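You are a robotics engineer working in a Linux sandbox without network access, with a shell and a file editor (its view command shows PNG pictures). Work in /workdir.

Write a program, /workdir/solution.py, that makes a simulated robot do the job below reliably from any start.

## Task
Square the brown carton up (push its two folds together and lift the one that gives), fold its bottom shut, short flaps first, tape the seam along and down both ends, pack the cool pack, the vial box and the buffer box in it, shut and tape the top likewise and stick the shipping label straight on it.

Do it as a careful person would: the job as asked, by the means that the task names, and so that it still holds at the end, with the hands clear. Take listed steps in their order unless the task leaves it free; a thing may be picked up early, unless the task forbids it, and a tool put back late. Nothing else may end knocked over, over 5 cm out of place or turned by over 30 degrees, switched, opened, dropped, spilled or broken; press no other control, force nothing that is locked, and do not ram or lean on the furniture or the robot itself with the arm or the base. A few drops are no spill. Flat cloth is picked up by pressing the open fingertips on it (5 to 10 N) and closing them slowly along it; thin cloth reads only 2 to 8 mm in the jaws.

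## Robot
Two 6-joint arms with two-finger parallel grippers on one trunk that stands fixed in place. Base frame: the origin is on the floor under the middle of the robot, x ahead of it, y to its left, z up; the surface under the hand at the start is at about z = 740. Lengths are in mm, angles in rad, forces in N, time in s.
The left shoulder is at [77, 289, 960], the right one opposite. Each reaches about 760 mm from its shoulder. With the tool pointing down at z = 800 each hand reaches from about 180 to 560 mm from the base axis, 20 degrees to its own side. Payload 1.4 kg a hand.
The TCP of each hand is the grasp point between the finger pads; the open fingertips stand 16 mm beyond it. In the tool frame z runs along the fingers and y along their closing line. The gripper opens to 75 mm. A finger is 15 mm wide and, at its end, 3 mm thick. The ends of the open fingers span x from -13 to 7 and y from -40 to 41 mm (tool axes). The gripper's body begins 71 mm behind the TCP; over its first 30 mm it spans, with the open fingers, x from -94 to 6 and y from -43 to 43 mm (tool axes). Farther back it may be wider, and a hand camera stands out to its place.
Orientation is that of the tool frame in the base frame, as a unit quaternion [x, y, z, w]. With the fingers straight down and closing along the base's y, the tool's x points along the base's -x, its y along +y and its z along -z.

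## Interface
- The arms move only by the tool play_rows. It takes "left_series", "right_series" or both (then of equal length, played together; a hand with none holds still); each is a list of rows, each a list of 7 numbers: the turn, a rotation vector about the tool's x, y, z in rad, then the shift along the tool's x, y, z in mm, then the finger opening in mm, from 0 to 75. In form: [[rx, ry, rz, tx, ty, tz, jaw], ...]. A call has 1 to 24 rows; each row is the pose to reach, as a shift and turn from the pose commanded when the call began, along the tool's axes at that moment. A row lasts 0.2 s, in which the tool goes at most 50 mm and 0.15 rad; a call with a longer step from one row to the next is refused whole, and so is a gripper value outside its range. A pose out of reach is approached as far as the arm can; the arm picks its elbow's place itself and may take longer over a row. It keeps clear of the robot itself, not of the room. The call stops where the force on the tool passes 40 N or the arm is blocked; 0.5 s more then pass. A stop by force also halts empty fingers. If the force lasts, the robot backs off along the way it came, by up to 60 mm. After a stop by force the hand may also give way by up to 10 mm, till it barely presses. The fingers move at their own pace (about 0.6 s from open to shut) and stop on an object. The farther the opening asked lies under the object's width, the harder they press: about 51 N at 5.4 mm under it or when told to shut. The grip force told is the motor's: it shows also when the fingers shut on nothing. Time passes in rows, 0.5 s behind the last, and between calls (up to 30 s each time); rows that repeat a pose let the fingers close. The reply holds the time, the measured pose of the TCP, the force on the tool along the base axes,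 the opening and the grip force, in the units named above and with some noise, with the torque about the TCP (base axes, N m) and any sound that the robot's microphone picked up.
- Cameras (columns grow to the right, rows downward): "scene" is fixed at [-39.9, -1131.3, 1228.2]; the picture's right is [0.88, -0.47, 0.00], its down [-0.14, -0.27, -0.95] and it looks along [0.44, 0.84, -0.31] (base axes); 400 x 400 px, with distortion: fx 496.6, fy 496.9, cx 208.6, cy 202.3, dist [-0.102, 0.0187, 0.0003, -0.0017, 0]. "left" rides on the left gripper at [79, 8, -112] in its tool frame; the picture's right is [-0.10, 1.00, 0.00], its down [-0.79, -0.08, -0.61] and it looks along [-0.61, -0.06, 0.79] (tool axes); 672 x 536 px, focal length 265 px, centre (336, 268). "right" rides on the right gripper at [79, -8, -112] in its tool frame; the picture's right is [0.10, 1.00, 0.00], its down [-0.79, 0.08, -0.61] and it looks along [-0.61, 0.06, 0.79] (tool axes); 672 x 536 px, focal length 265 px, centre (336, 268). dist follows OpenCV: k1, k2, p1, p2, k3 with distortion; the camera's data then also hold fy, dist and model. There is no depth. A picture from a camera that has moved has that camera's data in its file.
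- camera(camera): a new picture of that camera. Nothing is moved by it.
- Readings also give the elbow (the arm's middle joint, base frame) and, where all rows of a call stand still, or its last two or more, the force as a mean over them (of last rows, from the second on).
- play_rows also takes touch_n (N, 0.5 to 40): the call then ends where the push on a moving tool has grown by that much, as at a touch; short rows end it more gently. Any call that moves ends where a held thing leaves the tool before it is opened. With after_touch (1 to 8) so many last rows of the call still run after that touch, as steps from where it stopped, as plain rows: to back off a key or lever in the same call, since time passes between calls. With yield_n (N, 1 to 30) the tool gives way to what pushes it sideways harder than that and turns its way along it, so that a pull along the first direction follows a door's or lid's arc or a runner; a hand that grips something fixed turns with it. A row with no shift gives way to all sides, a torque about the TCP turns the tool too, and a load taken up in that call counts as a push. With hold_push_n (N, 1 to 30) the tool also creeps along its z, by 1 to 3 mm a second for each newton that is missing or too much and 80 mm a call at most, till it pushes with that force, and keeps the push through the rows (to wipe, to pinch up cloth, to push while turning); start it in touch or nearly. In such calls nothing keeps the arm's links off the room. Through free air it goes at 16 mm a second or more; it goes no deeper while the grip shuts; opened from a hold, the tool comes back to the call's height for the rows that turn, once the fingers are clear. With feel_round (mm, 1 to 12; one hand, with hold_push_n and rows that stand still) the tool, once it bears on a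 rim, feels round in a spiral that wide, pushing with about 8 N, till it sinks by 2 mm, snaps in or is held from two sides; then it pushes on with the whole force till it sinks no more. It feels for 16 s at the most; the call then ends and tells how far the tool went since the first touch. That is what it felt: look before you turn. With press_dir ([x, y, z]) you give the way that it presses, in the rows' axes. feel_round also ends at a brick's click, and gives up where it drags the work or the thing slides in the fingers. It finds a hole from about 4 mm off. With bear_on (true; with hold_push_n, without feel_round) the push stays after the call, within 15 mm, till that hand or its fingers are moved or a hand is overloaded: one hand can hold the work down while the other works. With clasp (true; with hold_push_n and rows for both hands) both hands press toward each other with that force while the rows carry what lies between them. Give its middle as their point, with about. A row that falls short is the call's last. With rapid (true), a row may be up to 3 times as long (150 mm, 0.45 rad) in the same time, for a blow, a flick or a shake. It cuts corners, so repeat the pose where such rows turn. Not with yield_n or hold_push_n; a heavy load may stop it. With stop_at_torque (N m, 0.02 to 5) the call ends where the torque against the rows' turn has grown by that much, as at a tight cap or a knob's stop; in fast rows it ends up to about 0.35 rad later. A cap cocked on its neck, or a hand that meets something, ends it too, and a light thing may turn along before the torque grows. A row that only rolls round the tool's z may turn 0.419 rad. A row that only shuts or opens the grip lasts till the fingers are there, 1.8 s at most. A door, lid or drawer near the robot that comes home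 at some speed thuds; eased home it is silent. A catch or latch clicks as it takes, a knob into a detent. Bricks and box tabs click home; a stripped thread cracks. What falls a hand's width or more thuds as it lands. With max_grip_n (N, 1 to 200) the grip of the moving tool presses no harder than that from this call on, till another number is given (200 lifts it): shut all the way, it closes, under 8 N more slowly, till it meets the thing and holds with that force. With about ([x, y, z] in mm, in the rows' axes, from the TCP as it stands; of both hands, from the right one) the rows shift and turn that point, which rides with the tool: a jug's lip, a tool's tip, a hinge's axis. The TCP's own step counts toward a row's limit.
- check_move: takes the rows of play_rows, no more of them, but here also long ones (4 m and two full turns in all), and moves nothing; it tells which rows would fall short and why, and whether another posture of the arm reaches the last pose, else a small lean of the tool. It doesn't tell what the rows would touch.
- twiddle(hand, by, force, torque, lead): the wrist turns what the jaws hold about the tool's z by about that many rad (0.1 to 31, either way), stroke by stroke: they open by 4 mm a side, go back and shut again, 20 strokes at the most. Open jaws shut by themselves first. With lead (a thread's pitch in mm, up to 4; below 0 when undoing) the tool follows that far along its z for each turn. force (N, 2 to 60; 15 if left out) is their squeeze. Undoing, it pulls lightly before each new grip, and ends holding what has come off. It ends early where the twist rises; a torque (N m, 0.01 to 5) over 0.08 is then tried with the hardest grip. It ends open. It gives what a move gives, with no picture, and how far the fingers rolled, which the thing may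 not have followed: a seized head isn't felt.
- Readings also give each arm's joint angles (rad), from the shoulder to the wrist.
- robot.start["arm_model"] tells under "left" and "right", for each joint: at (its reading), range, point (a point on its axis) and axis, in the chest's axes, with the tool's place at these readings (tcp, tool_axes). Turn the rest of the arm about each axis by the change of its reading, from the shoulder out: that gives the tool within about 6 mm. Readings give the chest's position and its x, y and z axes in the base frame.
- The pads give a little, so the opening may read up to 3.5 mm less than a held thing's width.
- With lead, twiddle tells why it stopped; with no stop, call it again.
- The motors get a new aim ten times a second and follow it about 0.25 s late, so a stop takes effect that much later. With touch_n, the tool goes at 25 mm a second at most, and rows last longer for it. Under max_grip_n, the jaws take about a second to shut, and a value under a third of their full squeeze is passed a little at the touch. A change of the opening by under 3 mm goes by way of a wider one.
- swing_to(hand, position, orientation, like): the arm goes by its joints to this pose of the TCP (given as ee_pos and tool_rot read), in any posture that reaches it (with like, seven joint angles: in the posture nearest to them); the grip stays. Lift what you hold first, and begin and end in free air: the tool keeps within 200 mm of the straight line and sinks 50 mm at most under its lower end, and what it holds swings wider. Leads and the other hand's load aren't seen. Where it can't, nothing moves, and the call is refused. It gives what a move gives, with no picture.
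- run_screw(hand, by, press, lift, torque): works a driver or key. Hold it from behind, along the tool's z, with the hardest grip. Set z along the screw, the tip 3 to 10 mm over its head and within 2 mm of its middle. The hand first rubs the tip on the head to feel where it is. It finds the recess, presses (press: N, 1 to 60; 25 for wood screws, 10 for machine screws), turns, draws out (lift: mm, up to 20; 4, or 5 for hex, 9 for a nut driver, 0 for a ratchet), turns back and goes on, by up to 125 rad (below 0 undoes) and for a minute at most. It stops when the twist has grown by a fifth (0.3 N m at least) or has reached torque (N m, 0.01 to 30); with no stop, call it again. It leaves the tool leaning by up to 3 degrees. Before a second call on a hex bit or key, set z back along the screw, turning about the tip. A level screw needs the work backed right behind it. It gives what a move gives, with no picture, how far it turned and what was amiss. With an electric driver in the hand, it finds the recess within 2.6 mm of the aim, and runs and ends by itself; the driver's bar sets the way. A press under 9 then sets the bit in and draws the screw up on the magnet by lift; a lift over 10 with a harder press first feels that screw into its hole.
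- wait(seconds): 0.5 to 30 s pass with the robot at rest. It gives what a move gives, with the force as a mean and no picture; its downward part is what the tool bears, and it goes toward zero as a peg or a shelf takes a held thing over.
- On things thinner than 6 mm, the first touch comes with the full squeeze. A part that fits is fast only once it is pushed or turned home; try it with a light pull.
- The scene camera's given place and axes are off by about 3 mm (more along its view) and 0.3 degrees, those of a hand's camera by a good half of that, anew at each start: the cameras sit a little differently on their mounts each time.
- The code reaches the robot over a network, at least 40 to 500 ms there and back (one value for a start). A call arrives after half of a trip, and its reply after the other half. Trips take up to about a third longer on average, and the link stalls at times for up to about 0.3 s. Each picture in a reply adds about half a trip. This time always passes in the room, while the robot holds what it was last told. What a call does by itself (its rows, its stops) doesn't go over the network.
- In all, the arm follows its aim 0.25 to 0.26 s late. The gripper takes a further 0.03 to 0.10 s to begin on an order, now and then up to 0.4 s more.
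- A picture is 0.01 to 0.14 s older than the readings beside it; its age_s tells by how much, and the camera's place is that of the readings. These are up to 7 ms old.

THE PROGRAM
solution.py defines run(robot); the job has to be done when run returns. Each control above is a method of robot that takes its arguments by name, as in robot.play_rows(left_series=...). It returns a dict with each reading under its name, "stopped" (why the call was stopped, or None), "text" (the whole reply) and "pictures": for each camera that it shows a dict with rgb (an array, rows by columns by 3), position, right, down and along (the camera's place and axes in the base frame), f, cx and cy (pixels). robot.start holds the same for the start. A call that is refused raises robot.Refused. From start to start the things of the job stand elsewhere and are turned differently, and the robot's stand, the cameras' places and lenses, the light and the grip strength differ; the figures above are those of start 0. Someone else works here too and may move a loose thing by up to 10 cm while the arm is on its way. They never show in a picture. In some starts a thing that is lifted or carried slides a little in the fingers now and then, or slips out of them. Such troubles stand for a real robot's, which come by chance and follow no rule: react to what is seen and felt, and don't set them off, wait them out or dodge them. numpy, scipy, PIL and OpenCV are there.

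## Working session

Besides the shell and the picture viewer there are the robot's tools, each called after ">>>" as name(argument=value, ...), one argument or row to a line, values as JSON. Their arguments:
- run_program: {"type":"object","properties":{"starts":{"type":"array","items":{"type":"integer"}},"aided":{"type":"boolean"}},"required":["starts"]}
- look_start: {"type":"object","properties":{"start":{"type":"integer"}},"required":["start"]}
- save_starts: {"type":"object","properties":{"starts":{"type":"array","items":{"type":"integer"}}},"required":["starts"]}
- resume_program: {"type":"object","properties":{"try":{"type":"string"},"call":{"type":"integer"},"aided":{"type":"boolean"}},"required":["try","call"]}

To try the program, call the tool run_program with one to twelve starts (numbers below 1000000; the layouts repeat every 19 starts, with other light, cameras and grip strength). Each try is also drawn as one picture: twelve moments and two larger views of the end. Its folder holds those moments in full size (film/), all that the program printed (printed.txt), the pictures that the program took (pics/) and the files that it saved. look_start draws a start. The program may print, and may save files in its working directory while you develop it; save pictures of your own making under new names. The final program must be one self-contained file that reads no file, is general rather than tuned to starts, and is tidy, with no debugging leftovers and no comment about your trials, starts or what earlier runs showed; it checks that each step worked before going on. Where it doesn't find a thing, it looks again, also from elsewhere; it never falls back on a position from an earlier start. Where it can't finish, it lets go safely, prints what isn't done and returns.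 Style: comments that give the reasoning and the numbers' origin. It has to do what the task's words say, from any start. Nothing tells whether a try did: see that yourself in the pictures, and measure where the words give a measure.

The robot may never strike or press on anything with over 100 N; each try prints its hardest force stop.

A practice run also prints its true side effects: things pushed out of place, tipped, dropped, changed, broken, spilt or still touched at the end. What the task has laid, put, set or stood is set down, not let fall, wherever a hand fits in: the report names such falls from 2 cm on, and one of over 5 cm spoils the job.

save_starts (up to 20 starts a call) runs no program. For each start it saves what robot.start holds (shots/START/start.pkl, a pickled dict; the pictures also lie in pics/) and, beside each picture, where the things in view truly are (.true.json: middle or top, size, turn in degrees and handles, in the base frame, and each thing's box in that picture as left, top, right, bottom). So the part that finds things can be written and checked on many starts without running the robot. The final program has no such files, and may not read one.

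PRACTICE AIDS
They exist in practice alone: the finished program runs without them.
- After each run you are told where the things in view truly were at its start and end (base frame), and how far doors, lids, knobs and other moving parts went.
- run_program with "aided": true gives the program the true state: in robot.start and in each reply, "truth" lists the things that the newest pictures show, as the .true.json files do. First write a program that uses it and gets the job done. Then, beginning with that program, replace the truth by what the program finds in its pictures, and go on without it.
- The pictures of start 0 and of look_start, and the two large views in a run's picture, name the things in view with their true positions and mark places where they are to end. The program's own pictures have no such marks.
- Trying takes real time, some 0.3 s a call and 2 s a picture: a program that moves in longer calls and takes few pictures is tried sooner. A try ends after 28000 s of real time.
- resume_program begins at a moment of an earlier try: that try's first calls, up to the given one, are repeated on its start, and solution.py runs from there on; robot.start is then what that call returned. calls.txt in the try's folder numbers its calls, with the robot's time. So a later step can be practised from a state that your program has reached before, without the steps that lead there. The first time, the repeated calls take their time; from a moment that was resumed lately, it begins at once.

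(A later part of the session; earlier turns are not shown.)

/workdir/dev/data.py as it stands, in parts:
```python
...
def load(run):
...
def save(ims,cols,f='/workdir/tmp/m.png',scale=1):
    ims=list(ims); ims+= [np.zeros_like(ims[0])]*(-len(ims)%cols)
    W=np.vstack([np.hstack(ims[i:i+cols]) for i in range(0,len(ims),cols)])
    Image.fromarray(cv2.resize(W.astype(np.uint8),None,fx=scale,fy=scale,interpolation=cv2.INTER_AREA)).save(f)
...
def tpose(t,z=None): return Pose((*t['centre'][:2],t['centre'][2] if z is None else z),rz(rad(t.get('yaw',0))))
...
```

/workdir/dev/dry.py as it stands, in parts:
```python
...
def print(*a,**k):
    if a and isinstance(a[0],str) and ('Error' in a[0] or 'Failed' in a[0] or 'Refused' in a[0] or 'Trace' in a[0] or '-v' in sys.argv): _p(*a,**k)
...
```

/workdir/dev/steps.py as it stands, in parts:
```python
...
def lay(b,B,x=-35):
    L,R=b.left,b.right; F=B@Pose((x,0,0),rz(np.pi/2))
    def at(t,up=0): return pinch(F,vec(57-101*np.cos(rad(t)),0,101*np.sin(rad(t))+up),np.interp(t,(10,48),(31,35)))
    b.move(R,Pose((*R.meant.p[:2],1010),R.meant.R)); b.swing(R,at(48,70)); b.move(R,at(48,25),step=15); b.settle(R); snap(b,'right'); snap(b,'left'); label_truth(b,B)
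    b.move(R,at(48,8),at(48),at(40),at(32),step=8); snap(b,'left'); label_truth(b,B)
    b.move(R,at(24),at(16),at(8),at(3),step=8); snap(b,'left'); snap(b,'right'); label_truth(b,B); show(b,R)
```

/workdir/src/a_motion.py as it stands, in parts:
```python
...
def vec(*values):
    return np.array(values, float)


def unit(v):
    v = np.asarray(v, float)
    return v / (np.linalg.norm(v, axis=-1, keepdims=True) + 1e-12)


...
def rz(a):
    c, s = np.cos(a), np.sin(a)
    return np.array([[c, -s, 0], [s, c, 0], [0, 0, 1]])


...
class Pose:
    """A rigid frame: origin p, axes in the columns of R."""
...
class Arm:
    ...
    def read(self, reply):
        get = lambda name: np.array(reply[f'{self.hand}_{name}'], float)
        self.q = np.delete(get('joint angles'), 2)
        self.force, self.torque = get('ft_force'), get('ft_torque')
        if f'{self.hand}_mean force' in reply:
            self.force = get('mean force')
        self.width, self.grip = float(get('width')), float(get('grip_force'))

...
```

```bash
cd /workdir; cat dev/steps.py
```

```text
TIP=vec(-3,0,16)
def tr(b,k): return b.robot.truth['brown carton'+(' '+k if k else '')]
def lying_frame(b):
    t=tr(b,''); return Pose((*t['centre'][:2],TABLE),rz(rad(t['yaw']+90)))
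def carry(a,q): return a.effort(q,(0,0,a.load[0]),a.load[1]) if getattr(a,'load',None) else 0
def drive(b,plans,jaws=None,**o):
    """plans: arm -> (poses, forces, at)"""
    rows={a:[] for a in plans}; bias={a:[] for a in plans}
    for a,(poses,forces,at) in plans.items():
        forces=np.broadcast_to(np.array(forces,float),(len(poses),3))
        for p,f in zip(poses,forces):
            q=a.errors.joints(p)
            if joint_room(q)<0: raise Failed(f'{a.hand} unreachable {p.p}')
            rows[a].append(q); bias[a].append(getattr(a,'b0',0)+a.effort(q,f,at)+carry(a,q))
    return b.play(rows,jaws,bias,**o)
def track(b,plans,chunk=2,gain=.6,most=8,free=None,jaws=None,lag=99,**o):
    """like drive, but between short calls adds the force that the lag shows to be missing (not along `free`)"""
    n=len(next(iter(plans.values()))[0])
    i=waits=0
    while i<n:
        part={a:(p[i:i+chunk] if not waits else [p[i:i+chunk][-1]]*len(p[i:i+chunk]),np.broadcast_to(np.array(f,float),(n,3))[i:i+chunk]+getattr(a,'fx',0),at) for a,(p,f,at) in plans.items()}
        why=drive(b,part,jaws and {a:np.broadcast_to(j,n)[i:i+chunk] for a,j in jaws.items()},**o)
        if why: return why
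        worst=0
        for a,(p,f,at) in part.items():
            T=np.array([load_torque(a.hand,a.q,forward(a.hand,a.q)@at,e) for e in np.eye(3)]); C=1000*(T/STIFFNESS)@T.T
            e=a.meant@at-a.pose@at
            if free is None: d=np.linalg.solve(C,e)
            else: U=np.linalg.svd([free])[2][1:]; d=U.T@np.linalg.solve(U@C@U.T,U@e)
            fx=getattr(a,'fx',0)+gain*d; a.fx=fx*min(1,most/np.linalg.norm(fx)); worst=max(worst,np.linalg.norm(e if free is None else U@e))
        if worst>lag and waits<3: waits+=1
        else: i+=chunk; waits=0
def both(b,lp,rp,step=30,jaws=None,**o):
    return b.play({b.left:b.left.line(lp,step),b.right:b.right.line(rp,step)},jaws,**o)
def relax(b,*arms):
    for a in arms: a.b0=np.zeros(6); a.bias=np.zeros(6); a.fx=np.zeros(3)
def leaning(F,p,side=0,back=0,spin=0,tip=TIP):
    R=ry(-rad(back))@rx(-rad(side))@rz(rad(spin))@DOWN
    return F@Pose(vec(*p)-R@tip,R)
def drag(b,G):
    L,R=b.left,b.right; F=lying_frame(b)
    def P(F,a,z):
        p=F@(0,-75+110*SIDE[a.hand],0); return leaning(Pose(),(p[0],p[1],TABLE+z),12*SIDE[a.hand],5)
    b.play({a:a.arc(P(F,a,70)) for a in (L,R)},jaws={L:0,R:0}); both(b,[P(F,L,20)],[P(F,R,20)],15); b.settle(L,R); L.b0,R.b0=L.bias.copy(),R.bias.copy()
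    drive(b,{a:([P(F,a,z) for z in (14,9,8,8,8)],[(0,0,-f) for f in (0,1,3,5,5)],TIP) for a in (L,R)})
    n=int(max(F.gap(G)[0]/10,F.gap(G)[1]/.05))+2; ts=np.r_[np.linspace(0,1,n)[1:],1,1]
    drive(b,{a:([P(F.toward(G,t),a,8) for t in ts],vec(0,0,-5)+2.5*unit(P(G,a,0).p-P(F,a,0).p),TIP) for a in (L,R)})
    drive(b,{a:([P(G,a,z) for z in (8,8,20,45,70)],[(0,0,-f) for f in (5,2,0,0,0)],TIP) for a in (L,R)}); relax(b,L,R); print('dragged',tr(b,'')['centre'],tr(b,'')['yaw'])
def square(b,peak=150):
    L,R=b.left,b.right; F=lying_frame(b)
    rp=lambda p,t=6,back=8:leaning(F,p,t,back)
    b.play({L:L.arc(leaning(F,(3,120,60),45)),R:R.arc(rp((3,-280,60)))},jaws={L:0,R:0})
    both(b,[leaning(F,(3,120,12),45)],[rp((3,-280,12))],15); b.settle(L,R)
    stop=lambda tilt=45,d=(0,0,0):leaning(F,vec(3,116,-1)+d,tilt)
    both(b,[stop()],[rp((3,-272,1))],4)
    L.b0,R.b0=L.bias.copy(),R.bias.copy()
    drive(b,{L:([stop()]*3,[(0,0,0),(0,0,-6),(0,0,-12)],TIP)})
    A=(F.inv()@(L.pose@TIP))[1]-5
    span=lambda:np.linalg.norm(L.pose@TIP-R.pose@TIP)
    def go(poses,forces,at=TIP,ltilt=45,tag=''):
        forces=np.array(forces)
        drive(b,{R:(poses,forces@F.R.T,at),L:([stop(a) for a in np.ones(len(poses))*ltilt],[F.R@(0,-.7*f[1],-12) for f in forces],TIP)})
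        if tag: show(b,R,tag=tag+' th %.1f span %.1f'%(th(b),span()))
    def lifted(ls,fs,tag=''):
        c=[rx(-rad(l))@vec(0,-376,0) for l in ls]
        go([rp(x+(3,A,1)) for x in c],[unit(-x)*f for x,f in zip(c,fs)],tag=tag)
    lifted([0]*4,[0,3,6,9]); lifted(np.linspace(0,8,8),[10]*8); lifted([8]*3,[13,16,16],'16'); last=span()
    for f in np.arange(19,35,3):
        lifted(8+vec(1.5,3,1.5,0,-1.5,0),[f]*6,str(f)); 
        if span()<last-4: break
        last=span()
    A=(F.inv()@(L.pose@TIP))[1]-5
    def fold(t): t=rad(t); return vec(3,A-220-150*np.cos(t),3.5+150*np.sin(t))
    def force(t):
        return vec(0,np.interp(t,(25,35,50,70,90,105,120,150),(13,11,8,6,4,2.5,1.5,0)),-np.interp(t,(10,25,50,70,90,105,120,150),(2,3,4,5,7,9,9,7)))
    ts=np.linspace(25,46,7); go([rp(fold(t)+(0,-6,-4)) for t in ts],[force(t) for t in ts],tag='46')
    ts=np.linspace(43,12,8); go([rp(fold(t)+(0,-6,-4)) for t in ts],[force(t)*k for t,k in zip(ts,np.linspace(.6,0,8))])
    EDGE=vec(-28,0,-2)
    at=lambda t,off=0:finger(F,fold(t)+(-3,-3-off,2),np.interp(t,(30,105,150),(20,-8,-12)),-1,tip=EDGE)
    b.move(R,rp(fold(12)+(0,-25,10))); b.move(R,at(15,22)+(0,0,15),jaw=50); b.move(R,at(15,22),at(15,6),step=8); print('rest',th(b),tr(b,'')['centre'])
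    def arc(ts,k=1):
        go([at(t) for t in ts],[force(t)*s for t,s in zip(ts,np.ones(len(ts))*k)],EDGE,np.interp(ts,(70,100),(45,50)),str(ts[-1]))
    arc([15]*4,[.2,.4,.6,.7])
    for a,c in ((17,46),(48,75),(78,108)): arc(np.arange(a,c+.1,3))
    b.play({L:L.line([stop(50,(0,25,8)),stop(50,(0,110,40)),stop(30,(0,130,130))],20)},biases={L:np.zeros(6)}); relax(b,L); print('free',th(b),tr(b,'')['centre'])
    for ts in (np.linspace(110,130,8),np.linspace(132,peak,8)):
        drive(b,{R:([at(t) for t in ts],[F.R@force(t) for t in ts],EDGE)}); show(b,R,tag='th %.1f %s'%(th(b),tr(b,'')['centre'])); print(F.inv()@(R.pose@EDGE))
    ts=np.linspace(peak,84,18); drive(b,{R:([at(t) for t in ts],[F.R@force(t)*np.interp(t,(95,peak),(0,.7)) for t in ts],EDGE)})
    relax(b,R); b.move(R,R.meant+F.R@(0,-20,20),R.meant+F.R@(0,-60,70)); print('rest',carton_truth(b))
def clasp_pose(hand,C,phi,gap=0,beta=32):
    """C: frame at the middle between the end walls, y along the box"""
    s=SIDE[hand]; back=ry(rad(phi))@vec(0,s*np.cos(rad(beta)),np.sin(rad(beta)))
    R=axes(-back,vec(0,-s,0))
    return C@Pose(vec(0,s*(113.5+gap),0)-R@(-9,0,16),R)
def quarter(b,C,C2,top=165):
    L,R=b.left,b.right; arms=(L,R)
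    P=lambda C,phi,gap=0:[clasp_pose(a.hand,C,phi,gap) for a in arms]
    a0,a1=-56,34
    u=P(C+(0,0,110),a0,45); b.play({L:L.arc(u[0]),R:R.arc(u[1])},jaws={L:75,R:75})
    u,v=P(C,a0,35),P(C,a0,10); both(b,[u[0],v[0]],[u[1],v[1]]); b.settle(L,R); L.b0,R.b0=L.bias.copy(),R.bias.copy()
    def go(seq):
        drive(b,{a:([clasp_pose(a.hand,c,phi,gap) for c,phi,gap,f in seq],[c.R@(0,-SIDE[a.hand]*f,0) for c,phi,gap,f in seq],TIP) for a in arms}); show(b,L,R)
    go([(C,a0,g,f) for g,f in ((6,0),(2,0),(0,2),(0,4),(0,6),(0,7),(0,7))])
    H=Pose((*C.p[:2],TABLE+top),C.R); H2=Pose((*C2.p[:2],TABLE+top),C2.R)
    go([(C.toward(H,t),a0,0,7) for t in np.linspace(.1,1,6)]+[(H.toward(H2,t),a0+90*t,0,7) for t in np.linspace(.05,1,16)]); print(carton_truth(b))
    go([(H2.toward(C2+(0,0,-3),t),a1,0,7) for t in np.linspace(.15,1,8)])
    go([(C2,a1,g,f) for g,f in ((0,4),(0,1),(5,0),(15,0),(35,0))]); relax(b,L,R)
    u=P(C2+(0,0,60),a1-25,60); both(b,[u[0]],[u[1]]); print(carton_truth(b))
def finger(B,p,lean,side,out=None,tip=TIP):
    """hand leaning to its side by lean, the camera outward; tip at p in frame B"""
    R=rx(-side*rad(lean))@axes(-Z,side*Y)
    return B@Pose(vec(*p)-R@tip,R)
def box_frame(b):
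    l,r=vec(*tr(b,'left wall')['centre']),vec(*tr(b,'right wall')['centre']); d=l-r; return Pose((l+r)/2+(0,0,47),rz(wrap(np.arctan2(d[1],d[0])-np.pi/2,np.pi)))
def flaps(b,end): return [tr(b,f'{k} {end} flap')['now'] for k in ('left','right','front','back')]
def short_flaps(b,B,peak,end,t0=0,hold=0,r=52):
    """B: frame in the middle of the open face at the short flaps' hinge height"""
    L,R=b.left,b.right; arms=(L,R); AT=vec(4,0,15)
    def at(a,t,off=0):
        s=SIDE[a.hand]; t=rad(t); d=3.5+off
        return finger(B,(0,s*(110-r*np.sin(t)+d*np.cos(t)),r*np.cos(t)+d*np.sin(t)),np.interp(deg(t),(100,150),(32,22)),s,tip=AT)
    def force(a,t,k):
        f=k*np.interp(t,(t0,t0+45),(.5,3)); t=rad(min(t,110)); return B.R@(0,-SIDE[a.hand]*f*np.cos(t),-f*np.sin(t))
    b.play({a:a.arc(a.eased(at(a,0,25)+(0,0,20))) for a in arms},jaws={L:30,R:30}); both(b,[at(L,t0,15)],[at(R,t0,15)],15); b.settle(L,R); L.b0,R.b0=L.bias.copy(),R.bias.copy()
    def go(ts,k=1):
        drive(b,{a:([at(a,t) for t in ts],[force(a,t,k) for t in ts],AT) for a in arms})
    for a,c in ((t0,min(peak,70)),(min(peak,70),peak)):
        if c>a: go(np.linspace(a,c,int((c-a)/5)+2))
    print('peak',flaps(b,end),end=' ')
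    while hold>0: b.take(b.robot.wait(seconds=min(hold,30))); hold-=30
    go(np.linspace(peak,max(peak-70,0),12),0)
    relax(b,L,R); both(b,[L.eased(at(L,0,25)+(0,0,20))],[R.eased(at(R,0,25)+(0,0,20))]); print('rest',flaps(b,end))
def bar_axes(az,slope,roll): return rz(rad(az))@ry(rad(slope))@rx(rad(roll))@ry(-rad(45))@axes(-Z,X)
def flap_point(s,t,r,d,y):
    t=rad(t); return vec(s*(75-r*np.sin(t)+d*np.cos(t)),y,3.7+r*np.cos(t)+d*np.sin(t))
ON=vec(-37,0,-11)
def long_flaps(b,B,end,held=False,yn=68,yf=-10):
    L,R=b.left,b.right; MID=vec(-50,0,-24); AT={L:ON,R:vec(6,10,-16)}
    st=lambda:f'{flaps(b,end)} {th(b)} {box_frame(b).p} {deg(box_frame(b).yaw):.1f}'
    def bar(z,y=0):
        Q=rz(rad(22))@rx(rad(45))@axes(-Z,Y); return B@Pose(vec(2,y+8,z)-Q@MID,Q)
    def at(a,t,off=0):
        if a is L: Q=bar_axes(np.interp(t,(65,88),(-128,-135)),np.interp(t,(45,72,88),(17,12,4)),np.interp(t,(50,80),(35,28)))
        else: Q=ry(-rad(np.interp(t,(45,72),(39,43))))@rx(rad(40))@axes(-Z,-Y)
        s=-SIDE[a.hand]; return B@Pose(flap_point(s,t,75.8,2,yn if a is L else yf)+(s*off*.3,0,off)-Q@AT[a],Q)
    def force(a,t):
        return B.R@(SIDE[a.hand]*np.interp(t,(0,12,30,50,75),(2,4.5+(a is R),3+(a is R),2,0)),0,-np.interp(t,(0,30,50,75,90),(8,8,6,6,16 if a is L else 5))-(a is R))
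    def go(ts,*arms):
        track(b,{a:([at(a,t) for t in ts],[force(a,t) for t in ts],AT[a]) for a in arms},chunk=3,gain=.5,most=4,free=Z); show(b,*arms,tag=f'{ts[-1]} '+st()+str([a.fx for a in arms]))
        if any(flaps(b,end)[2+(a is R)]<ts[-1]-25 for a in arms): raise Failed('jam')
    def touch(*arms): drive(b,{a:([at(a,0,o) for o in (8,3,0,0,0)],[force(a,0)*k*vec(k,1,1) for k in (0,.1,.4,.7,1)],AT[a]) for a in arms}); print('touch',st())
    if held:
        b.play({R:R.arc(R.eased(bar(85,-170))),L:L.arc(L.eased(at(L,0,25)+(0,90,10)))},jaws={L:0,R:0})
        both(b,[L.eased(at(L,0,22)+(0,20,0)),at(L,0,14)],[R.eased(bar(75,-30)),bar(45)],20); b.settle(L,R); L.b0,R.b0=L.bias.copy(),R.bias.copy()
        zs=np.linspace(40,-18,10); drive(b,{R:([bar(z) for z in zs],[(0,0,-f) for f in np.interp(zs,(-18,25),(9,0))],MID)}); show(b,R,tag=st())
        touch(L); go(np.linspace(2,44,13),L)
        b.play({R:R.line([bar(0),bar(12,-5),bar(16,-110),R.eased(bar(30,-190)),R.eased(bar(85,-200))],15)},biases={R:np.zeros(6)}); relax(b,R); print('bar out',st())
        b.swing(R,R.eased(at(R,0,30)+(0,-110,15))); b.move(R,R.eased(at(R,0,30)),at(R,0,14),step=20); b.settle(R); R.b0=R.bias.copy()
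        touch(R); go(np.linspace(2,44,10),R)
    else:
        b.play({a:a.arc(a.eased(at(a,0,30)+(0,100*SIDE[a.hand],15))) for a in (L,R)},jaws={L:0,R:0})
        both(b,[L.eased(at(L,0,30)),at(L,0,14)],[R.eased(at(R,0,30)),at(R,0,14)],20); b.settle(L,R); L.b0,R.b0=L.bias.copy(),R.bias.copy()
        touch(L,R); go(np.linspace(2,20,6),L,R); go(np.linspace(24,44,6),L,R)
    go(np.linspace(48,76,9),L,R); L.fx*=0; R.fx*=0
    ts=np.r_[np.linspace(78,90,6),90,90]; drive(b,{L:([at(L,t) for t in ts],[force(L,t) for t in ts],ON),R:([at(R,min(t,82)) for t in ts],(0,0,-4),AT[R])}); print(st())
    drive(b,{R:([at(R,82,o) for o in (0,5,15,30)],[(0,0,-f) for f in (2,0,0,0)],TIP)}); relax(b,R); b.move(R,R.eased(R.meant+(0,-160,40))); show(b,L,tag=st())
def gun_frame(b):
    t=b.robot.truth['red tape gun']; return Pose((*t['centre'][:2],TABLE),rz(rad(t['yaw'])))
CARRY=Pose((-76,-18,28),DOWN); GRIP=Pose((-38,-18,28),axes(-Z,X)); ROLLER=vec(143,-52,29); NOSE=GRIP.inv()@ROLLER; RR=11.5
def gun_at(B,y,z,al,x=0):
    """tool pose with the roller's middle at (x,y,z) of frame B and the handle raised by al toward +y"""
    c,s=np.cos(rad(al)),np.sin(rad(al)); Q=np.array([[0,-c,-s],[0,-s,c],[-1,0,0]]).T
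    return B@Pose(vec(x,y,z)-Q@ROLLER,Q)@GRIP
def pick_gun(b,grip):
    R=b.right; P=gun_frame(b)@grip
    b.swing(R,R.eased(P+(0,0,120)),jaw=60); snap(b,'right'); P=gun_frame(b)@grip; b.move(R,P+(0,0,45)); b.settle(R); b.move(R,P,step=12); b.settle(R); b.fingers(R,0,rows=5); show(b,R,tag='grip')
    b.move(R,P+(0,0,30),step=6); b.move(R,P+(0,0,90),step=20); show(b,R,tag='lifted'); snap(b,'right'); gun_truth(b,grip)
def gun_truth(b,grip):
    t=b.robot.truth['red tape gun']; G=(b.right.pose@grip.inv()).inv(); print('gun',t['yaw'],t['tilt'],G@t['centre']-(0,0,29),G@t['handles'][0]-(-93,-17,29))
def put_gun(b,G,grip):
    R=b.right; P=G@grip; b.move(R,P+(0,0,90)); b.move(R,P+(0,0,25),step=20); b.move(R,P+(0,0,0),step=6); show(b,R,tag='put'); b.fingers(R,60); b.move(R,P+(0,0,110))
GUN_LOAD=(6.0,GRIP.inv()@vec(15,-5,25))
def roller(b,B): return B.inv()@(b.right.pose@NOSE)
def roll(b,B,seq,tag=''):
    """seq: (y,z,alpha,fy,fz)"""
    R=b.right; why=drive(b,{R:([gun_at(B,y,z,al) for y,z,al,fy,fz in seq],[B.R@(0,fy,fz) for y,z,al,fy,fz in seq],NOSE)})
    C=box_frame(b); print(f'#{b.robot.base+b.robot.n}',tag,vec(*seq[-1]),'at',roller(b,B),'F',R.force,'T',R.torque,'w%.1f'%R.width,'box',C.p,'%.1f'%deg(C.yaw),tr(b,'')['tilt'],flaps(b,MEMO.get('end','bottom'))[2:],why or '',*[f'{k}:{v}' for k,v in b.reply.items() if 'sound' in k or 'hear' in k])
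def view_pose(a,eye,target,row=150,rolls=None):
    M=a.errors.mount(); ray=M.R@unit((0,row-267.5,264.8)); d=unit(vec(*target)-eye); best=None
    for r in rad(np.arange(-180,180,10) if rolls is None else vec(*rolls)):
        Q=rot(d*r)@axes(d,-Z+1e-3*-X)@axes(ray,X).T; P=Pose(vec(*eye)-Q@M.p,Q); s=min(a.room(P),.4)-.1*abs(r)
        if best is None or s>best[0]: best=(s,P)
    return best[1]
def look(b,a,eye,target,row=150,jaw=75):
    P=view_pose(a,vec(*eye),target,row); b.swing(a,P,jaw=jaw); return snap(b,a.hand)
def rollq(b,B,seq):
    R=b.right; why=drive(b,{R:([gun_at(B,y,z,al) for y,z,al,fy,fz in seq],[B.R@(0,fy,fz) for y,z,al,fy,fz in seq],NOSE)})
    if why: raise Failed(why)
    return str(b.reply.get('heard',''))
def alpha(b,B):
    x=(B.inv()@b.right.pose@GRIP.inv()).R[:,0]; return deg(np.arctan2(-x[2],-x[1]))%360
def glide(b,P,n=None):
    R=b.right; g=R.meant.gap(P); n=n or int(max(g[0]/25,g[1]/.09))+2; return drive(b,{R:([R.meant.toward(P,t) for t in np.linspace(0,1,n)[1:]],(0,0,0),NOSE)})
def regrip(dx):
    global GRIP,NOSE,GUN_LOAD
    GRIP=Pose((-38-dx,-18,28),axes(-Z,X)); NOSE=GRIP.inv()@ROLLER; GUN_LOAD=(6.0,GRIP.inv()@vec(15,-5,25))
def against(Q,point,normal,depth):
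    """pose with axes Q whose shut fingers reach `depth` below a wall's upper edge and touch it at `point`"""
    tip=vec((-10,-3,16),(-10,3,16),(6,-3,16),(6,3,16))@Q.T; root=vec((-90,-33,-66),(-90,33,-66),(6,-33,-66),(6,33,-66))@Q.T
    top=tip[:,2].min()+depth; k=(top-tip[:,2])/(root[:,2]-tip[:,2]); pts=np.r_[tip,tip+k[:,None]*(root-tip)]
    p=point-pts[4:].mean(0); return Pose(p-normal*((p+pts-point)@normal).min(),Q)
def steer(b,B,G,point,normal,turn,squeeze=4.5):
    """B, G: middle of the shut upper face now and then; the left tip holds `point`, the right one the opposite point"""
    arms=(b.left,b.right)
    def frame(t): return Pose(B.p+t*(G-B.p),rz(t*turn)@B.R)
    def at(a,t,off=0,up=0):
        s=SIDE[a.hand]; F=frame(t); n=F.R@normal*s; p=F@(point*s)+n*off+Z*up
        return against(a.eased(Pose(p,rx(-s*rad(25))@DOWN),.25).R,p,n,24)
    def go(seq): return drive(b,{a:([at(a,t,off) for t,off,f in seq],[-f*SIDE[a.hand]*unit(frame(t).R@(unit(point)+normal)) for t,off,f in seq],TIP) for a in arms})
    b.play({a:a.arc(at(a,0,25,60)) for a in arms},jaws={a:0 for a in arms}); both(b,*[[at(a,0,18,30),at(a,0,15)] for a in arms],step=15); b.settle(*arms,within=2,tries=2)
    for a in arms: a.b0=a.bias.copy()
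    go([(0,8,0),(0,3,0),(0,0,1),(0,0,3),(0,0,squeeze)]+[(t,0,squeeze) for t in np.linspace(0,1,int(abs(turn)/.075)+6)]+[(1,0,squeeze)]*2); show(b,*arms)
    go([(1,0,2),(1,2,0),(1,8,0),(1,15,0)]); relax(b,*arms); both(b,*[[at(a,1,25,60)] for a in arms],step=20); snap(b,'scene'); print('turned',box_frame(b).p,deg(box_frame(b).yaw))
def turn_box(b,B,centre):
    G=np.r_[centre,B.p[2]]
    steer(b,B,G,vec(78.5,50,0),X,rad(120)-B.yaw)
    C=box_frame(b)+(0,0,7); yaw=C.yaw%np.pi
    steer(b,Pose(C.p,rz(yaw)),G,vec(25,-113.5,0),-Y,np.pi-yaw)
def hold_pose(B,y=68,off=0): Q=bar_axes(-135,4,28); return B@Pose(vec(1,y,2+off)-Q@ON,Q)
def hold_box(b,B):
    L=b.left; b.swing(L,L.eased(hold_pose(B,off=45)+(0,60,15)),jaw=0); b.move(L,hold_pose(B,off=30),hold_pose(B,off=12),step=20); b.settle(L); L.b0=L.bias.copy()
    drive(b,{L:([hold_pose(B,off=o) for o in (6,2,0,0,0)],[(0,0,-f) for f in (0,1,4,10,16)],ON)})
def tape_pass(b,B,end=25):
    """B: middle of the upper face"""
    L,R=b.left,b.right; al=95; W=-125
    glide(b,gun_at(B,-165,-20,al)); glide(b,gun_at(B,W-14,-52,al)); b.settle(R,within=2); R.b0=R.bias-carry(R,R.goal); print('ready',roller(b,B))
    seq=[(W-8,-52,0,0),(W-2,-52,.5,0),(W,-52,3,0),(W,-52,7,0),(W,-52,7.5,0)]+[(W,z,7.5,1.5) for z in np.linspace(-46,-12,6)]+[(W,-12,7.5,1.5),(W,-12,3,0),(W-3,-8,0,0),(W-3,6,0,0),(W+5,15,0,0),(W+15,17,0,0),(-104,15,0,0),(-104,12,0,-2),(-104,11.5,0,-6),(-104,11.5,0,-8),(-104,11.5,0,-8)]
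    why=drive(b,{R:([gun_at(B,y,z,al) for y,z,fy,fz in seq],[B.R@(0,fy,fz) for y,z,fy,fz in seq],NOSE),L:([hold_pose(B)]*len(seq),[B.R@(0,-.4*fy,-24) for y,z,fy,fz in seq],ON)})
    print('wall',why,b.reply.get('heard'),roller(b,B),box_frame(b).p,R.width)
    print('top',rollq(b,B,[(y,11.5,al,1,-8) for y in np.linspace(-98,-45,10)]),roller(b,B),box_frame(b).p)
    drive(b,{L:([hold_pose(B,off=o) for o in (0,0,0,8,25)],[(0,0,-f) for f in (16,8,1,0,0)],ON)}); relax(b,L); b.move(L,L.eased(hold_pose(B,off=60)+(0,90,0)))
    print('top',rollq(b,B,[(y,11.5,al,1,-8) for y in np.linspace(-39,end,11)]),roller(b,B),box_frame(b).p)
    rollq(b,B,[(end,z,al,0,-f) for z,f in ((11.5,4),(12,0),(25,0),(45,0))]); relax(b,R); glide(b,gun_at(B,-140,70,al)); print('off',b.reply.get('heard'),box_frame(b).p,flaps(b,MEMO.get('end','bottom')))
def station(): Q=rz(rad(70)); return Pose(vec(420,-400,TABLE)-Q@(37,8,0),Q)
def gun_down(b,B):
    R=b.right; glide(b,gun_at(B,-260,60,95)); P=station()@GRIP; drive(b,{R:([R.meant.toward(P+(0,0,110),t) for t in np.linspace(0,1,18)[1:]],(0,0,0),NOSE)})
    glide(b,P+(0,0,20)); drive(b,{R:([P+(0,0,z) for z in (14,8,3,0,0,0)],[(0,0,-f*GUN_LOAD[0]) for f in (0,0,0,.3,.7,1)],GUN_LOAD[1])}); show(b,R,tag='put'); R.load=None; relax(b,R); b.fingers(R,60); b.move(R,P+(0,0,110)); snap(b,'right'); print(gun_frame(b).p-station().p,deg(gun_frame(b).yaw))
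def gun_up(b,B):
    R=b.right; P=gun_frame(b)@GRIP
    b.swing(R,R.eased(P+(0,0,120)),jaw=60); snap(b,'right'); P=gun_frame(b)@GRIP; b.move(R,P+(0,0,45)); b.settle(R); b.move(R,P,step=12); b.settle(R); b.fingers(R,0,rows=5); R.b0=R.bias.copy(); R.load=GUN_LOAD
    drive(b,{R:([P+(0,0,z) for z in (0,0,4,10,20,40,70,100)],[(0,0,-f*GUN_LOAD[0]) for f in (.6,.2,0,0,0,0,0,0)],GUN_LOAD[1])}); R.b0=np.zeros(6)
    glide(b,gun_at(B,-260,40,95)); snap(b,'right'); gun_truth(b,GRIP)
def wall_frame(b):
    l,r=vec(*tr(b,'left wall')['centre']),vec(*tr(b,'right wall')['centre']); d=l-r; return Pose((l+r)/2,rz(wrap(np.arctan2(d[1],d[0])-np.pi/2,np.pi)))
def item_pose(b,name):
    t=b.robot.truth[name]; return Pose((*t['centre'][:2],t['foot_top_z'][0]),rz(rad(t['yaw']))),t['size']
def pack(b,name,B,x,y,floor,tilt,lean,tipz):
    """B: frame on the table under the box's middle; tipz: fingertips above the item's underside"""
    L=b.left; I,size=item_pose(b,name); G=Pose((0,0,tipz+16),axes(-Z,X))
    I=max((I,I@Pose(R=rz(np.pi))),key=lambda I:L.room(I@G+(0,0,20))); P=I@G
    b.swing(L,L.eased(P+(0,0,110)),jaw=75); b.move(L,L.eased(P+(0,0,45))); b.settle(L); b.move(L,P,step=12); b.settle(L); b.fingers(L,0,rows=5,max_grip_n=25); G=I.inv()@L.pose
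    b.move(L,L.eased(P+(0,0,60)),step=15); b.move(L,L.eased(Pose((*P.p[:2],1000),P.R)),step=35)
    def at(k,up=0):
        Q=ry(-rad(tilt*k))@rx(-rad(lean*k))@rz(np.pi/2); return L.eased(B@Pose((x*k,y,floor+up+size[1]/2*abs(np.sin(rad(tilt*k)))),Q)@G,.12)
    b.swing(L,at(0,205-floor)); b.move(L,at(0,170-floor),at(0,140-floor),at(.2,115-floor),step=20); b.settle(L); show(b,L,tag='over')
    b.move(L,at(.6,45),at(.9,20),at(1,8),at(1,0),step=8); show(b,L,tag='down')
    b.fingers(L,L.width+6,rows=4,max_grip_n=200); b.move(L,at(.9,20),at(.6,45),at(.2,115-floor),step=12)
    b.move(L,at(0,150-floor),at(0,200-floor),step=25); relax(b,L); b.fingers(L,75); snap(b,'left'); W=wall_frame(b); t=b.robot.truth[name]; print(name,W.inv()@t['centre'],t['yaw'],t['tilt'],'box',W.p,deg(W.yaw),flaps(b,'top'))
def label_frame(b):
    t=b.robot.truth['shipping label']; return Pose(t['centre'],rz(rad(t['yaw']+90)))
PAD=vec(-3,0,16)
def pinch(F,p,pitch):
    Q=ry(rad(pitch))@axes(X,Y); return F@Pose(vec(*p)-Q@PAD,Q)
def peel(b,pitch=35,depth=15):
    R=b.right; F=label_frame(b); g=vec(-57+depth,0,0); back=ry(rad(pitch))@-X
    b.swing(R,pinch(F,g+back*70+(0,0,20),pitch),jaw=36); b.move(R,pinch(F,g+back*35,pitch),step=15); b.settle(R); snap(b,'right')
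    b.move(R,pinch(F,g+(-12,0,3),pitch),pinch(F,g,pitch),step=8); b.settle(R); snap(b,'right'); snap(b,'left'); b.fingers(R,0,rows=5); show(b,R,tag='pinched'); snap(b,'right'); snap(b,'left')
    for s in (30,60,90,130):
        b.move(R,pinch(F,g+s*vec(.23,0,.64),pitch),step=5); show(b,R,tag=str(s)); snap(b,'left'); t=b.robot.truth['shipping label']; print(t['centre'],t['yaw'],t['tilt'],t['foot_top_z'],b.robot.truth['label feeder']['centre'])
    b.move(R,pinch(F,g+(-40,0,140),pitch),step=15); snap(b,'right'); snap(b,'left'); t=b.robot.truth['shipping label']; print(t['centre'],t['yaw'],t['tilt'],t['foot_top_z'])
def label_truth(b,B):
    snap(b,'scene'); t=b.robot.truth['shipping label']; print('  label',B.inv()@t['centre'],t['yaw'],t['tilt'],t['foot_top_z'],'box',box_frame(b).p,b.reply.get('heard',''))
def dab(B,x,y,off=0,lean=32): return leaning(B,(x,y,off),lean,0)
def lay(b,B,x=-35):
    L,R=b.left,b.right; F=B@Pose((x,0,0),rz(np.pi/2))
    def at(t,up=0): return pinch(F,vec(57-101*np.cos(rad(t)),0,101*np.sin(rad(t))+up),np.interp(t,(10,48),(31,35)))
    b.move(R,Pose((*R.meant.p[:2],1010),R.meant.R)); b.swing(R,at(48,70)); b.move(R,at(48,25),step=15); b.settle(R); snap(b,'right'); snap(b,'left'); label_truth(b,B)
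    b.move(R,at(48,8),at(48),at(40),at(32),step=8); snap(b,'left'); label_truth(b,B)
    b.move(R,at(24),at(16),at(8),at(3),step=8); snap(b,'left'); snap(b,'right'); label_truth(b,B); show(b,R)
```

```bash
cd /workdir; for f in e12 e19 e30 e31 e32 e33 e34 e35 e36 e40 dry lib; do echo "## $f"; cat dev/$f.py; done; cat dev/mk.sh dev/chk.sh; cat tmp/t1.py; ls runs | tail -12; ls runs/068_start1; df -h /workdir | tail -1
```

```text
## e12
def run(robot):
    b=begin(robot,'7');L,R=b.left,b.right
    try:
        drag(b,Pose((375,20,TABLE)))
        square(b); snap(b,'scene'); print(carton_truth(b))
        F=lying_frame(b); print('flip from call',b.robot.n)
        if abs(th(b)-90)<12:
            quarter(b,F+(0,0,76.5),Pose((390,0,TABLE+126.5))); snap(b,'scene')
    except Exception as e: print(repr(e))
    finish(b)
## e19
def run(robot):
    b=begin(robot,'7',call=107,run='044_start7');L,R=b.left,b.right
    try:
        B=box_frame(b)+(0,0,7); MEMO['B']=(B.p,B.R); print(B.p,deg(B.yaw))
        pick_gun(b,CARRY); Q=rz(rad(70)); G=Pose(vec(420,-400,TABLE)-Q@(37,8,0),Q); put_gun(b,G,CARRY)
        b.robot.truth['red tape gun']=dict(b.robot.truth['red tape gun'],centre=list(G.p),yaw=70)
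        pick_gun(b,GRIP); b.move(R,R.eased(R.meant+(0,0,130)))
        b.swing(R,gun_at(B,-220,30,90)); b.settle(R); show(b,R,tag='ready'); snap(b,'right'); snap(b,'scene'); gun_truth(b,GRIP)
    except Exception as e: print(repr(e))
    finish(b)
## e30
def run(robot):
    b=begin(robot,'7',call=147,run='045_start7');L,R=b.left,b.right
    try:
        B=Pose(*MEMO['B'])+(-4,0,0); R.load=GUN_LOAD; relax(b,R)
        tape_pass(b,B); gun_down(b,B); print('call',b.robot.base+b.robot.n); snap(b,'scene')
        turn_box(b,box_frame(b)+(0,0,7),(390,10)); print('call',b.robot.base+b.robot.n)
        B=box_frame(b)+(-4,0,7); gun_up(b,B); hold_box(b,B); snap(b,'left'); tape_pass(b,B); gun_down(b,B)
        look(b,R,(330,-370,1000),(385,-113,880)); look(b,L,(330,370,1000),(385,113,880))
    except Exception as e: print(repr(e))
    finish(b)
## e31
def run(robot):
    b=begin(robot,'7',call=228,run='061_start7');L,R=b.left,b.right
    try:
        quarter(b,wall_frame(b),Pose((390,20,TABLE+78.5))); snap(b,'scene'); print(wall_frame(b).p,deg(wall_frame(b).yaw))
        quarter(b,wall_frame(b),Pose((380,45,TABLE+54))); snap(b,'scene'); print(wall_frame(b).p,deg(wall_frame(b).yaw),'call',b.robot.base+b.robot.n)
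        b.swing(R,Pose((330,-330,1000),DOWN))
        for name,x,floor,tilt,tipz in (('cool pack',0,7,0,7),('vial box',-17,7,12,19),('buffer box',-15,47,4,14)):
            W=wall_frame(b); pack(b,name,Pose((*W.p[:2],TABLE),W.R),x,floor,tilt,tipz); print('call',b.robot.base+b.robot.n)
    except Exception as e: print(repr(e))
    finish(b)
## e32
def run(robot):
    b=begin(robot,'7',call=252,run='062_start7');L,R=b.left,b.right; MEMO['end']='top'
    try:
        for name,*a in (('cool pack',37,-2,7,21,0,11),('vial box',-21,-7,11,-9,4,26),('buffer box',-18,-2,48,-8,0,16)):
            W=wall_frame(b); pack(b,name,Pose((*W.p[:2],TABLE),W.R),*a); print('call',b.robot.base+b.robot.n)
        b.swing(L,Pose((330,330,1000),DOWN)); snap(b,'scene')
        short_flaps(b,box_frame(b),103,'top'); print('call',b.robot.base+b.robot.n); snap(b,'scene')
        long_flaps(b,box_frame(b),'top',held=True); print('call',b.robot.base+b.robot.n); snap(b,'scene')
    except Exception as e: print(repr(e))
    finish(b)
## e33
def run(robot):
    b=begin(robot,'7',call=360,run='063_start7');L,R=b.left,b.right
    try:
        B=box_frame(b)+(-4,0,7); print(B.p,deg(B.yaw)); relax(b,R)
        gun_up(b,B); tape_pass(b,B); gun_down(b,B); print('call',b.robot.base+b.robot.n); snap(b,'scene')
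        turn_box(b,box_frame(b)+(0,0,7),(390,20)); print('call',b.robot.base+b.robot.n)
        B=box_frame(b)+(-4,0,7); gun_up(b,B); hold_box(b,B); snap(b,'left'); tape_pass(b,B); gun_down(b,B); print('call',b.robot.base+b.robot.n)
        look(b,R,(330,-330,960),(385,-93,820)); look(b,L,(330,370,960),(385,133,820)); look(b,L,(330,60,1080),(385,20,846)); b.swing(L,Pose((300,330,1000),DOWN))
        look(b,R,(420,-330,1000),b.robot.truth['shipping label']['centre'] if 'shipping label' in b.robot.truth else (560,-330,815))
    except Exception as e: print(repr(e))
    finish(b)
## e34
def run(robot):
    b=begin(robot,'7',call=388,run='064_start7');L,R=b.left,b.right
    try:
        snap(b,'scene'); turn_box(b,box_frame(b)+(0,0,7),(385,25)); print('call',b.robot.base+b.robot.n)
        B=box_frame(b)+(-4,0,7); gun_up(b,B); hold_box(b,B); snap(b,'left'); tape_pass(b,B); gun_down(b,B); print('call',b.robot.base+b.robot.n)
        look(b,R,(330,-330,960),(385,-93,820)); look(b,L,(330,370,960),(385,133,820)); look(b,L,(330,60,1080),(385,20,846)); b.swing(L,Pose((300,330,1000),DOWN))
        look(b,R,(420,-330,1000),(600,-225,815)); look(b,R,(430,-235,900),(570,-225,815))
    except Exception as e: print(repr(e))
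    finish(b)
## e35
def run(robot):
    b=begin(robot,'7',call=457,run='065_start7');L,R=b.left,b.right
    try:
        b.swing(R,Pose((380,-330,1000),DOWN))
        look(b,L,(540,105,940),(570,-225,850),row=130)
        peel(b)
    except Exception as e: print(repr(e))
    finish(b)
## e36
def run(robot):
    b=begin(robot,'7',call=485,run='066_start7');L,R=b.left,b.right
    try:
        B=box_frame(b)+(-3,0,7)
        b.swing(L,Pose((400,300,1000),DOWN)); look(b,L,(300,340,980),(345,20,860),row=130)
        lay(b,B); print('call',b.robot.base+b.robot.n)
        x=-35
        b.swing(L,dab(B,x,60,70),jaw=0); b.move(L,dab(B,x,45,20),step=20); b.settle(L); L.b0=L.bias.copy()
        seq=[(45,o,f) for o,f in ((10,0),(3,0),(0,2),(0,5),(0,5))]+[(y,0,5) for y in np.linspace(40,5,6)]+[(5,0,6)]*2
        drive(b,{L:([dab(B,x,y,o) for y,o,f in seq],[(0,0,-f) for y,o,f in seq],TIP)}); show(b,L); snap(b,'right'); label_truth(b,B)
        P=R.meant; b.move(R,P+(0,0,4),P+(0,0,4),jaw=10); snap(b,'right'); label_truth(b,B)
        b.move(R,P+(0,-10,5),P+(0,-25,6),step=4); show(b,R); snap(b,'right'); label_truth(b,B)
        b.move(R,P+(0,-70,40),step=15); snap(b,'right'); label_truth(b,B)
        drive(b,{L:([dab(B,x,5,o) for o in (0,5,20,50)],[(0,0,-f) for f in (2,0,0,0)],TIP)}); relax(b,L); snap(b,'right'); snap(b,'left'); label_truth(b,B)
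    except Exception as e: print(repr(e))
    finish(b)
## e40
def run(robot):
    b=Body(Spy(robot)); b.things.update(UNSEEN); t0=time.time()
    try:
        for a in b.arms.values(): b.anchor(a)
        travel(b,b.left,rest_pose('left'),75)
        for a in (b.right,b.left):
            for P in survey_poses(b,a):
                travel(b,a,P,75); v=snap(b,a.hand); v['other']=b.arms[OTHER[a.hand]].q.copy(); del v['rgb']
            travel(b,a,rest_pose(a.hand))
    except Exception as e: print(repr(e))
    print('real',time.time()-t0); finish(b)
## dry
"""dry.py RUN [index]: plays solution.py on an ideal robot that starts from that run's logged state"""
import sys,pickle,os
src=open('/workdir/solution.py').read(); exec(src)
log=pickle.load(open(f'/workdir/runs/{sys.argv[1]}/log.pkl','rb')); n=int(sys.argv[2]) if len(sys.argv)>2 else len(log)-1
class Fake:
    class Refused(Exception): pass
    def __init__(s):
        s.d={};T={}
        for d in log[:n+1]:
            s.d.update({k:v for k,v in d.items() if k not in('pictures','call','truth')})
            for t in d.get('truth') or []: T[t['name']]=t
        s.d['truth']=list(T.values()); s.d['stopped']=None; s.d['pictures']={}; s.start=dict(s.d); s.d['truth']=[]; s.t=0
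        s.P={h:forward(h,np.delete(s.d[h+'_joint angles'],2)) for h in SIDE}
    def put(s,h,P):
        q=inverse(h,P); assert joint_room(q)>-0.01,(h,P.p); s.P[h]=P; s.d[h+'_joint angles']=np.insert(q,2,0).tolist()
    def play_rows(s,**k):
        for h in SIDE:
            rows=k.get(h+'_series')
            if rows is None: continue
            assert 1<=len(rows)<=24; P0=last=s.P[h]
            for r in rows:
                P=P0@Pose(r[3:6],rot(r[:3])); g=last.gap(P); assert g[0]<=50 and g[1]<=.15 and 0<=r[6]<=75,(g,r); s.put(h,P); last=P
            s.d[h+'_width']=max(rows[-1][6],22); m=len(rows)
        s.t+=.2*m+.8; return dict(s.d)
    def swing_to(s,hand,position,orientation,like=None): s.put(hand,Pose(position,Rotation.from_quat(orientation).as_matrix())); return dict(s.d)
    def wait(s,seconds): s.t+=seconds; return dict(s.d)
    def camera(s,camera):
        C=s.P[camera]@MOUNT[camera] if camera!='scene' else Pose()
        return dict(s.d,pictures={camera:dict(rgb=np.zeros((536,672,3),np.uint8),f=265,position=C.p,right=C.R[:,0],down=C.R[:,1],along=C.R[:,2])})
os.chdir('/workdir/tmp'); show=lambda *a,**k:None; _p=print
def print(*a,**k):
    if a and isinstance(a[0],str) and ('Error' in a[0] or 'Failed' in a[0] or 'Refused' in a[0] or 'Trace' in a[0] or '-v' in sys.argv): _p(*a,**k)
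f=Fake(); run(f); _p('dry ok, t=%.0f'%f.t)
## lib
import glob
exec(''.join(open(f).read() for f in sorted(glob.glob('/workdir/src/[a-y]_*.py')))+open('/workdir/dev/devlib.py').read())
#!/bin/bash
cd /workdir; cat src/[a-y]_*.py dev/devlib.py dev/steps.py $1 > solution.py; python3 -m py_compile solution.py
#!/bin/bash
# chk.sh EXP RUN IDX : build, dry-run, rebuild
cd /workdir; dev/mk.sh $1; sed -i "s/raise Failed('jam')/pass/" solution.py; python3 dev/dry.py $2 $3 $4 2>&1 | tail -30; dev/mk.sh $1
exec(open('/workdir/dev/data.py').read())
ims=[]
for n in (1,6,11,14,18):
    b,V,T=load(f'068_start{n}'); t=time.time(); P=match_spots(V); t1=time.time(); m=calibrate(b,V,P); print(n,len(P),'%.2f'%m,'%.1f %.1f'%(t1-t,time.time()-t1),[(h,home_offset(a)[0],a.errors.x[12:18]) for h,a in b.arms.items()])
    pickle.dump((P,{h:a.errors.x for h,a in b.arms.items()}),open(f'tmp/P_{n}.pkl','wb'))
    ims.append(median_ortho(V,plan_grid(z=745)))
save(ims,2)
062_start7
063_start7
064_start7
065_start7
066_start7
067_start7
068_start1
068_start11
068_start14
068_start18
068_start6
068_start9
calls.txt
film
film.png
log.pkl
pics
printed.txt
shots.pkl
solution.py
states.pkl
/dev/vda        252G  2.9G   79G   4% /
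```

View /workdir/start0/pics/000_scene.png

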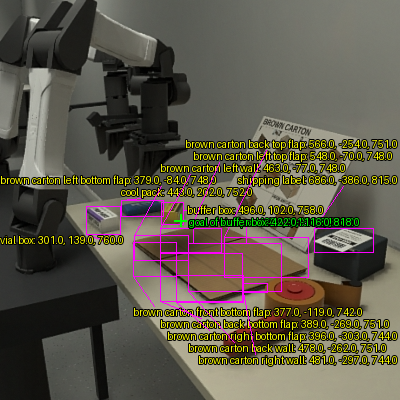

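```bash
cd /workdir; cat > tmp/lay.py <<'E'
exec(open('/workdir/dev/data.py').read())
import json
def truth(n):
    T={}
    for f in sorted(glob.glob(f'/workdir/shots/{n}/pics/*.true.json')):
        d=json.load(open(f)); d=d if isinstance(d,list) else d.get('things',d)
        for t in d: T[t['name']]=t
    return T
if __name__=='__main__':
    T=truth(7)
    for k,t in T.items(): print(k,{a:b for a,b in t.items() if a not in('name','box')})
E
python3 tmp/lay.py | cut -c1-260
```

```text
brown carton {'centre': [415.0, 75.0, 742.0], 'size': [220.0, 101.0, 4.0], 'yaw': -90.0, 'tilt': 0, 'foot_top_z': [740.0, 743.0]}
cool pack {'centre': [554.0, 380.0, 752.0], 'size': [122.0, 55.0, 24.0], 'yaw': 157.0, 'tilt': 0, 'foot_top_z': [740.0, 764.0]}
brown carton inside {'top': [370.0, 75.0, 818.0], 'size': [208.0, 138.0], 'yaw': -90.0}
vial box {'centre': [370.0, 260.0, 760.0], 'size': [105.0, 52.0, 40.0], 'yaw': -2.0, 'tilt': 0, 'foot_top_z': [740.0, 780.0]}
buffer box {'centre': [502.0, 255.0, 758.0], 'size': [85.0, 46.0, 36.0], 'yaw': -47.0, 'tilt': 0, 'foot_top_z': [740.0, 776.0]}
shipping label {'centre': [600.0, -225.0, 815.0], 'size': [76.0, 114.0, 0.0], 'yaw': -90.0, 'tilt': 0, 'foot_top_z': [814.0, 816.0]}
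brown carton back bottom flap {'centre': [326.0, -75.0, 751.0], 'handles': [[296.0, -111.0, 751.0]], 'moves': 'turns', 'axis': [0.0, -1.0, 0.0], 'pivot': [364.0, -75.0, 751.0], 'now': 0.0, 'shut_open': [90.0, 0.0]}
brown carton left bottom flap {'centre': [330.0, 110.0, 748.0], 'handles': [[300.0, 86.0, 749.0]], 'moves': 'turns', 'axis': [0.0, -1.0, 0.03], 'pivot': [368.0, 110.0, 748.0], 'now': 0.0, 'shut_open': [90.0, 0.0]}
brown carton back wall {'centre': [415.0, -75.0, 751.0], 'moves': 'turns', 'axis': [-1.0, 0.0, 0.0], 'pivot': [415.0, -185.0, 749.0], 'now': 178.0, 'shut_open': [90.0, 0.0]}
brown carton front bottom flap {'centre': [326.0, 75.0, 742.0], 'handles': [[296.0, 111.0, 742.0]], 'moves': 'turns', 'axis': [0.0, 1.0, 0.0], 'pivot': [364.0, 75.0, 742.0], 'now': 0.0, 'shut_open': [90.0, 0.0]}
brown carton left wall {'centre': [415.0, 110.0, 748.0], 'moves': 'turns', 'axis': [-1.0, 0.0, 0.0], 'pivot': [415.0, 35.0, 749.0], 'now': 2.0, 'shut_open': [90.0, 0.0]}
brown carton back top flap {'centre': [504.0, -75.0, 751.0], 'handles': [[534.0, -75.0, 751.0]], 'moves': 'turns', 'axis': [0.0, 1.0, 0.0], 'pivot': [466.0, -75.0, 751.0], 'now': 0.0, 'shut_open': [90.0, 0.0]}
brown carton left top flap {'centre': [500.0, 110.0, 748.0], 'handles': [[530.0, 110.0, 748.0]], 'moves': 'turns', 'axis': [0.0, 1.0, -0.03], 'pivot': [462.0, 110.0, 748.0], 'now': 0.0, 'shut_open': [90.0, 0.0]}
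brown carton front top flap {'centre': [504.0, 75.0, 742.0], 'handles': [[534.0, 75.0, 742.0]], 'moves': 'turns', 'axis': [0.0, -1.0, 0.0], 'pivot': [466.0, 75.0, 742.0], 'now': 0.0, 'shut_open': [90.0, 0.0]}
red tape gun {'centre': [439.0, -351.0, 769.0], 'size': [307.0, 125.0, 58.0], 'yaw': 10.0, 'tilt': 0, 'foot_top_z': [740.0, 798.0], 'handles': [[350.0, -384.0, 769.0]]}
label feeder {'centre': [626.0, -225.0, 777.0], 'size': [120.0, 118.0, 75.0], 'yaw': -90.0, 'tilt': 0, 'foot_top_z': [740.0, 815.0]}
```

```bash
cd /workdir; cat > tmp/lay2.py <<'E'
__name__='x'
exec(open('/workdir/tmp/lay.py').read())
ims=[]
S=.33
def px(p): return np.int32(np.c_[(620-p[:,1])*S,(820-p[:,0])*S])
for n in range(19):
    T=truth(n); im=np.full((int(720*S),int(1300*S),3),255,np.uint8)
    for x in (200,400,600): cv2.polylines(im,[px(vec((x,-700),(x,700)))],0,(220,220,220))
    for y in range(-600,601,200): cv2.polylines(im,[px(vec((100,y),(820,y)))],0,(220,220,220) if y else (160,160,160))
    def rect(F,lo,hi,c): cv2.polylines(im,[px(F@vec((lo[0],lo[1],0),(lo[0],hi[1],0),(hi[0],hi[1],0),(hi[0],lo[1],0)))],1,c,1,cv2.LINE_AA)
    w=T.get('brown carton left wall'); bw=T.get('brown carton back wall')
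    d=unit(vec(*w['centre'][:2])-bw['centre'][:2]); F=Pose((*(vec(*w['centre'][:2])-35*d),740),rz(np.arctan2(d[1],d[0])-np.pi/2))
    rect(F,(-126,-261),(126,111),(150,90,20)); rect(F,(-50,100),(50,111),(150,90,20))
    for k,c in (('cool pack',(0,80,255)),('vial box',(150,0,200)),('buffer box',(200,170,0)),('red tape gun',(255,0,0)),('label feeder',(0,0,0)),('shipping label',(0,150,0))):
        if k in T: t=T[k]; s=vec(*t['size'][:2])/2; rect(tpose(t),-s,s,c)
    cv2.putText(im,f'{n}',(4,18),0,.6,(0,0,0),2); cv2.rectangle(im,(0,0),(im.shape[1]-1,im.shape[0]-1),(0,0,0))
    ims.append(im)
save(ims,4)
E
python3 tmp/lay2.py
```

```text
Traceback (most recent call last):
  File "/workdir/tmp/lay2.py", line 12, in <module>
    d=unit(vec(*w['centre'][:2])-bw['centre'][:2]); F=Pose((*(vec(*w['centre'][:2])-35*d),740),rz(np.arctan2(d[1],d[0])-np.pi/2))
                ~^^^^^^^^^^
TypeError: 'NoneType' object is not subscriptable
```

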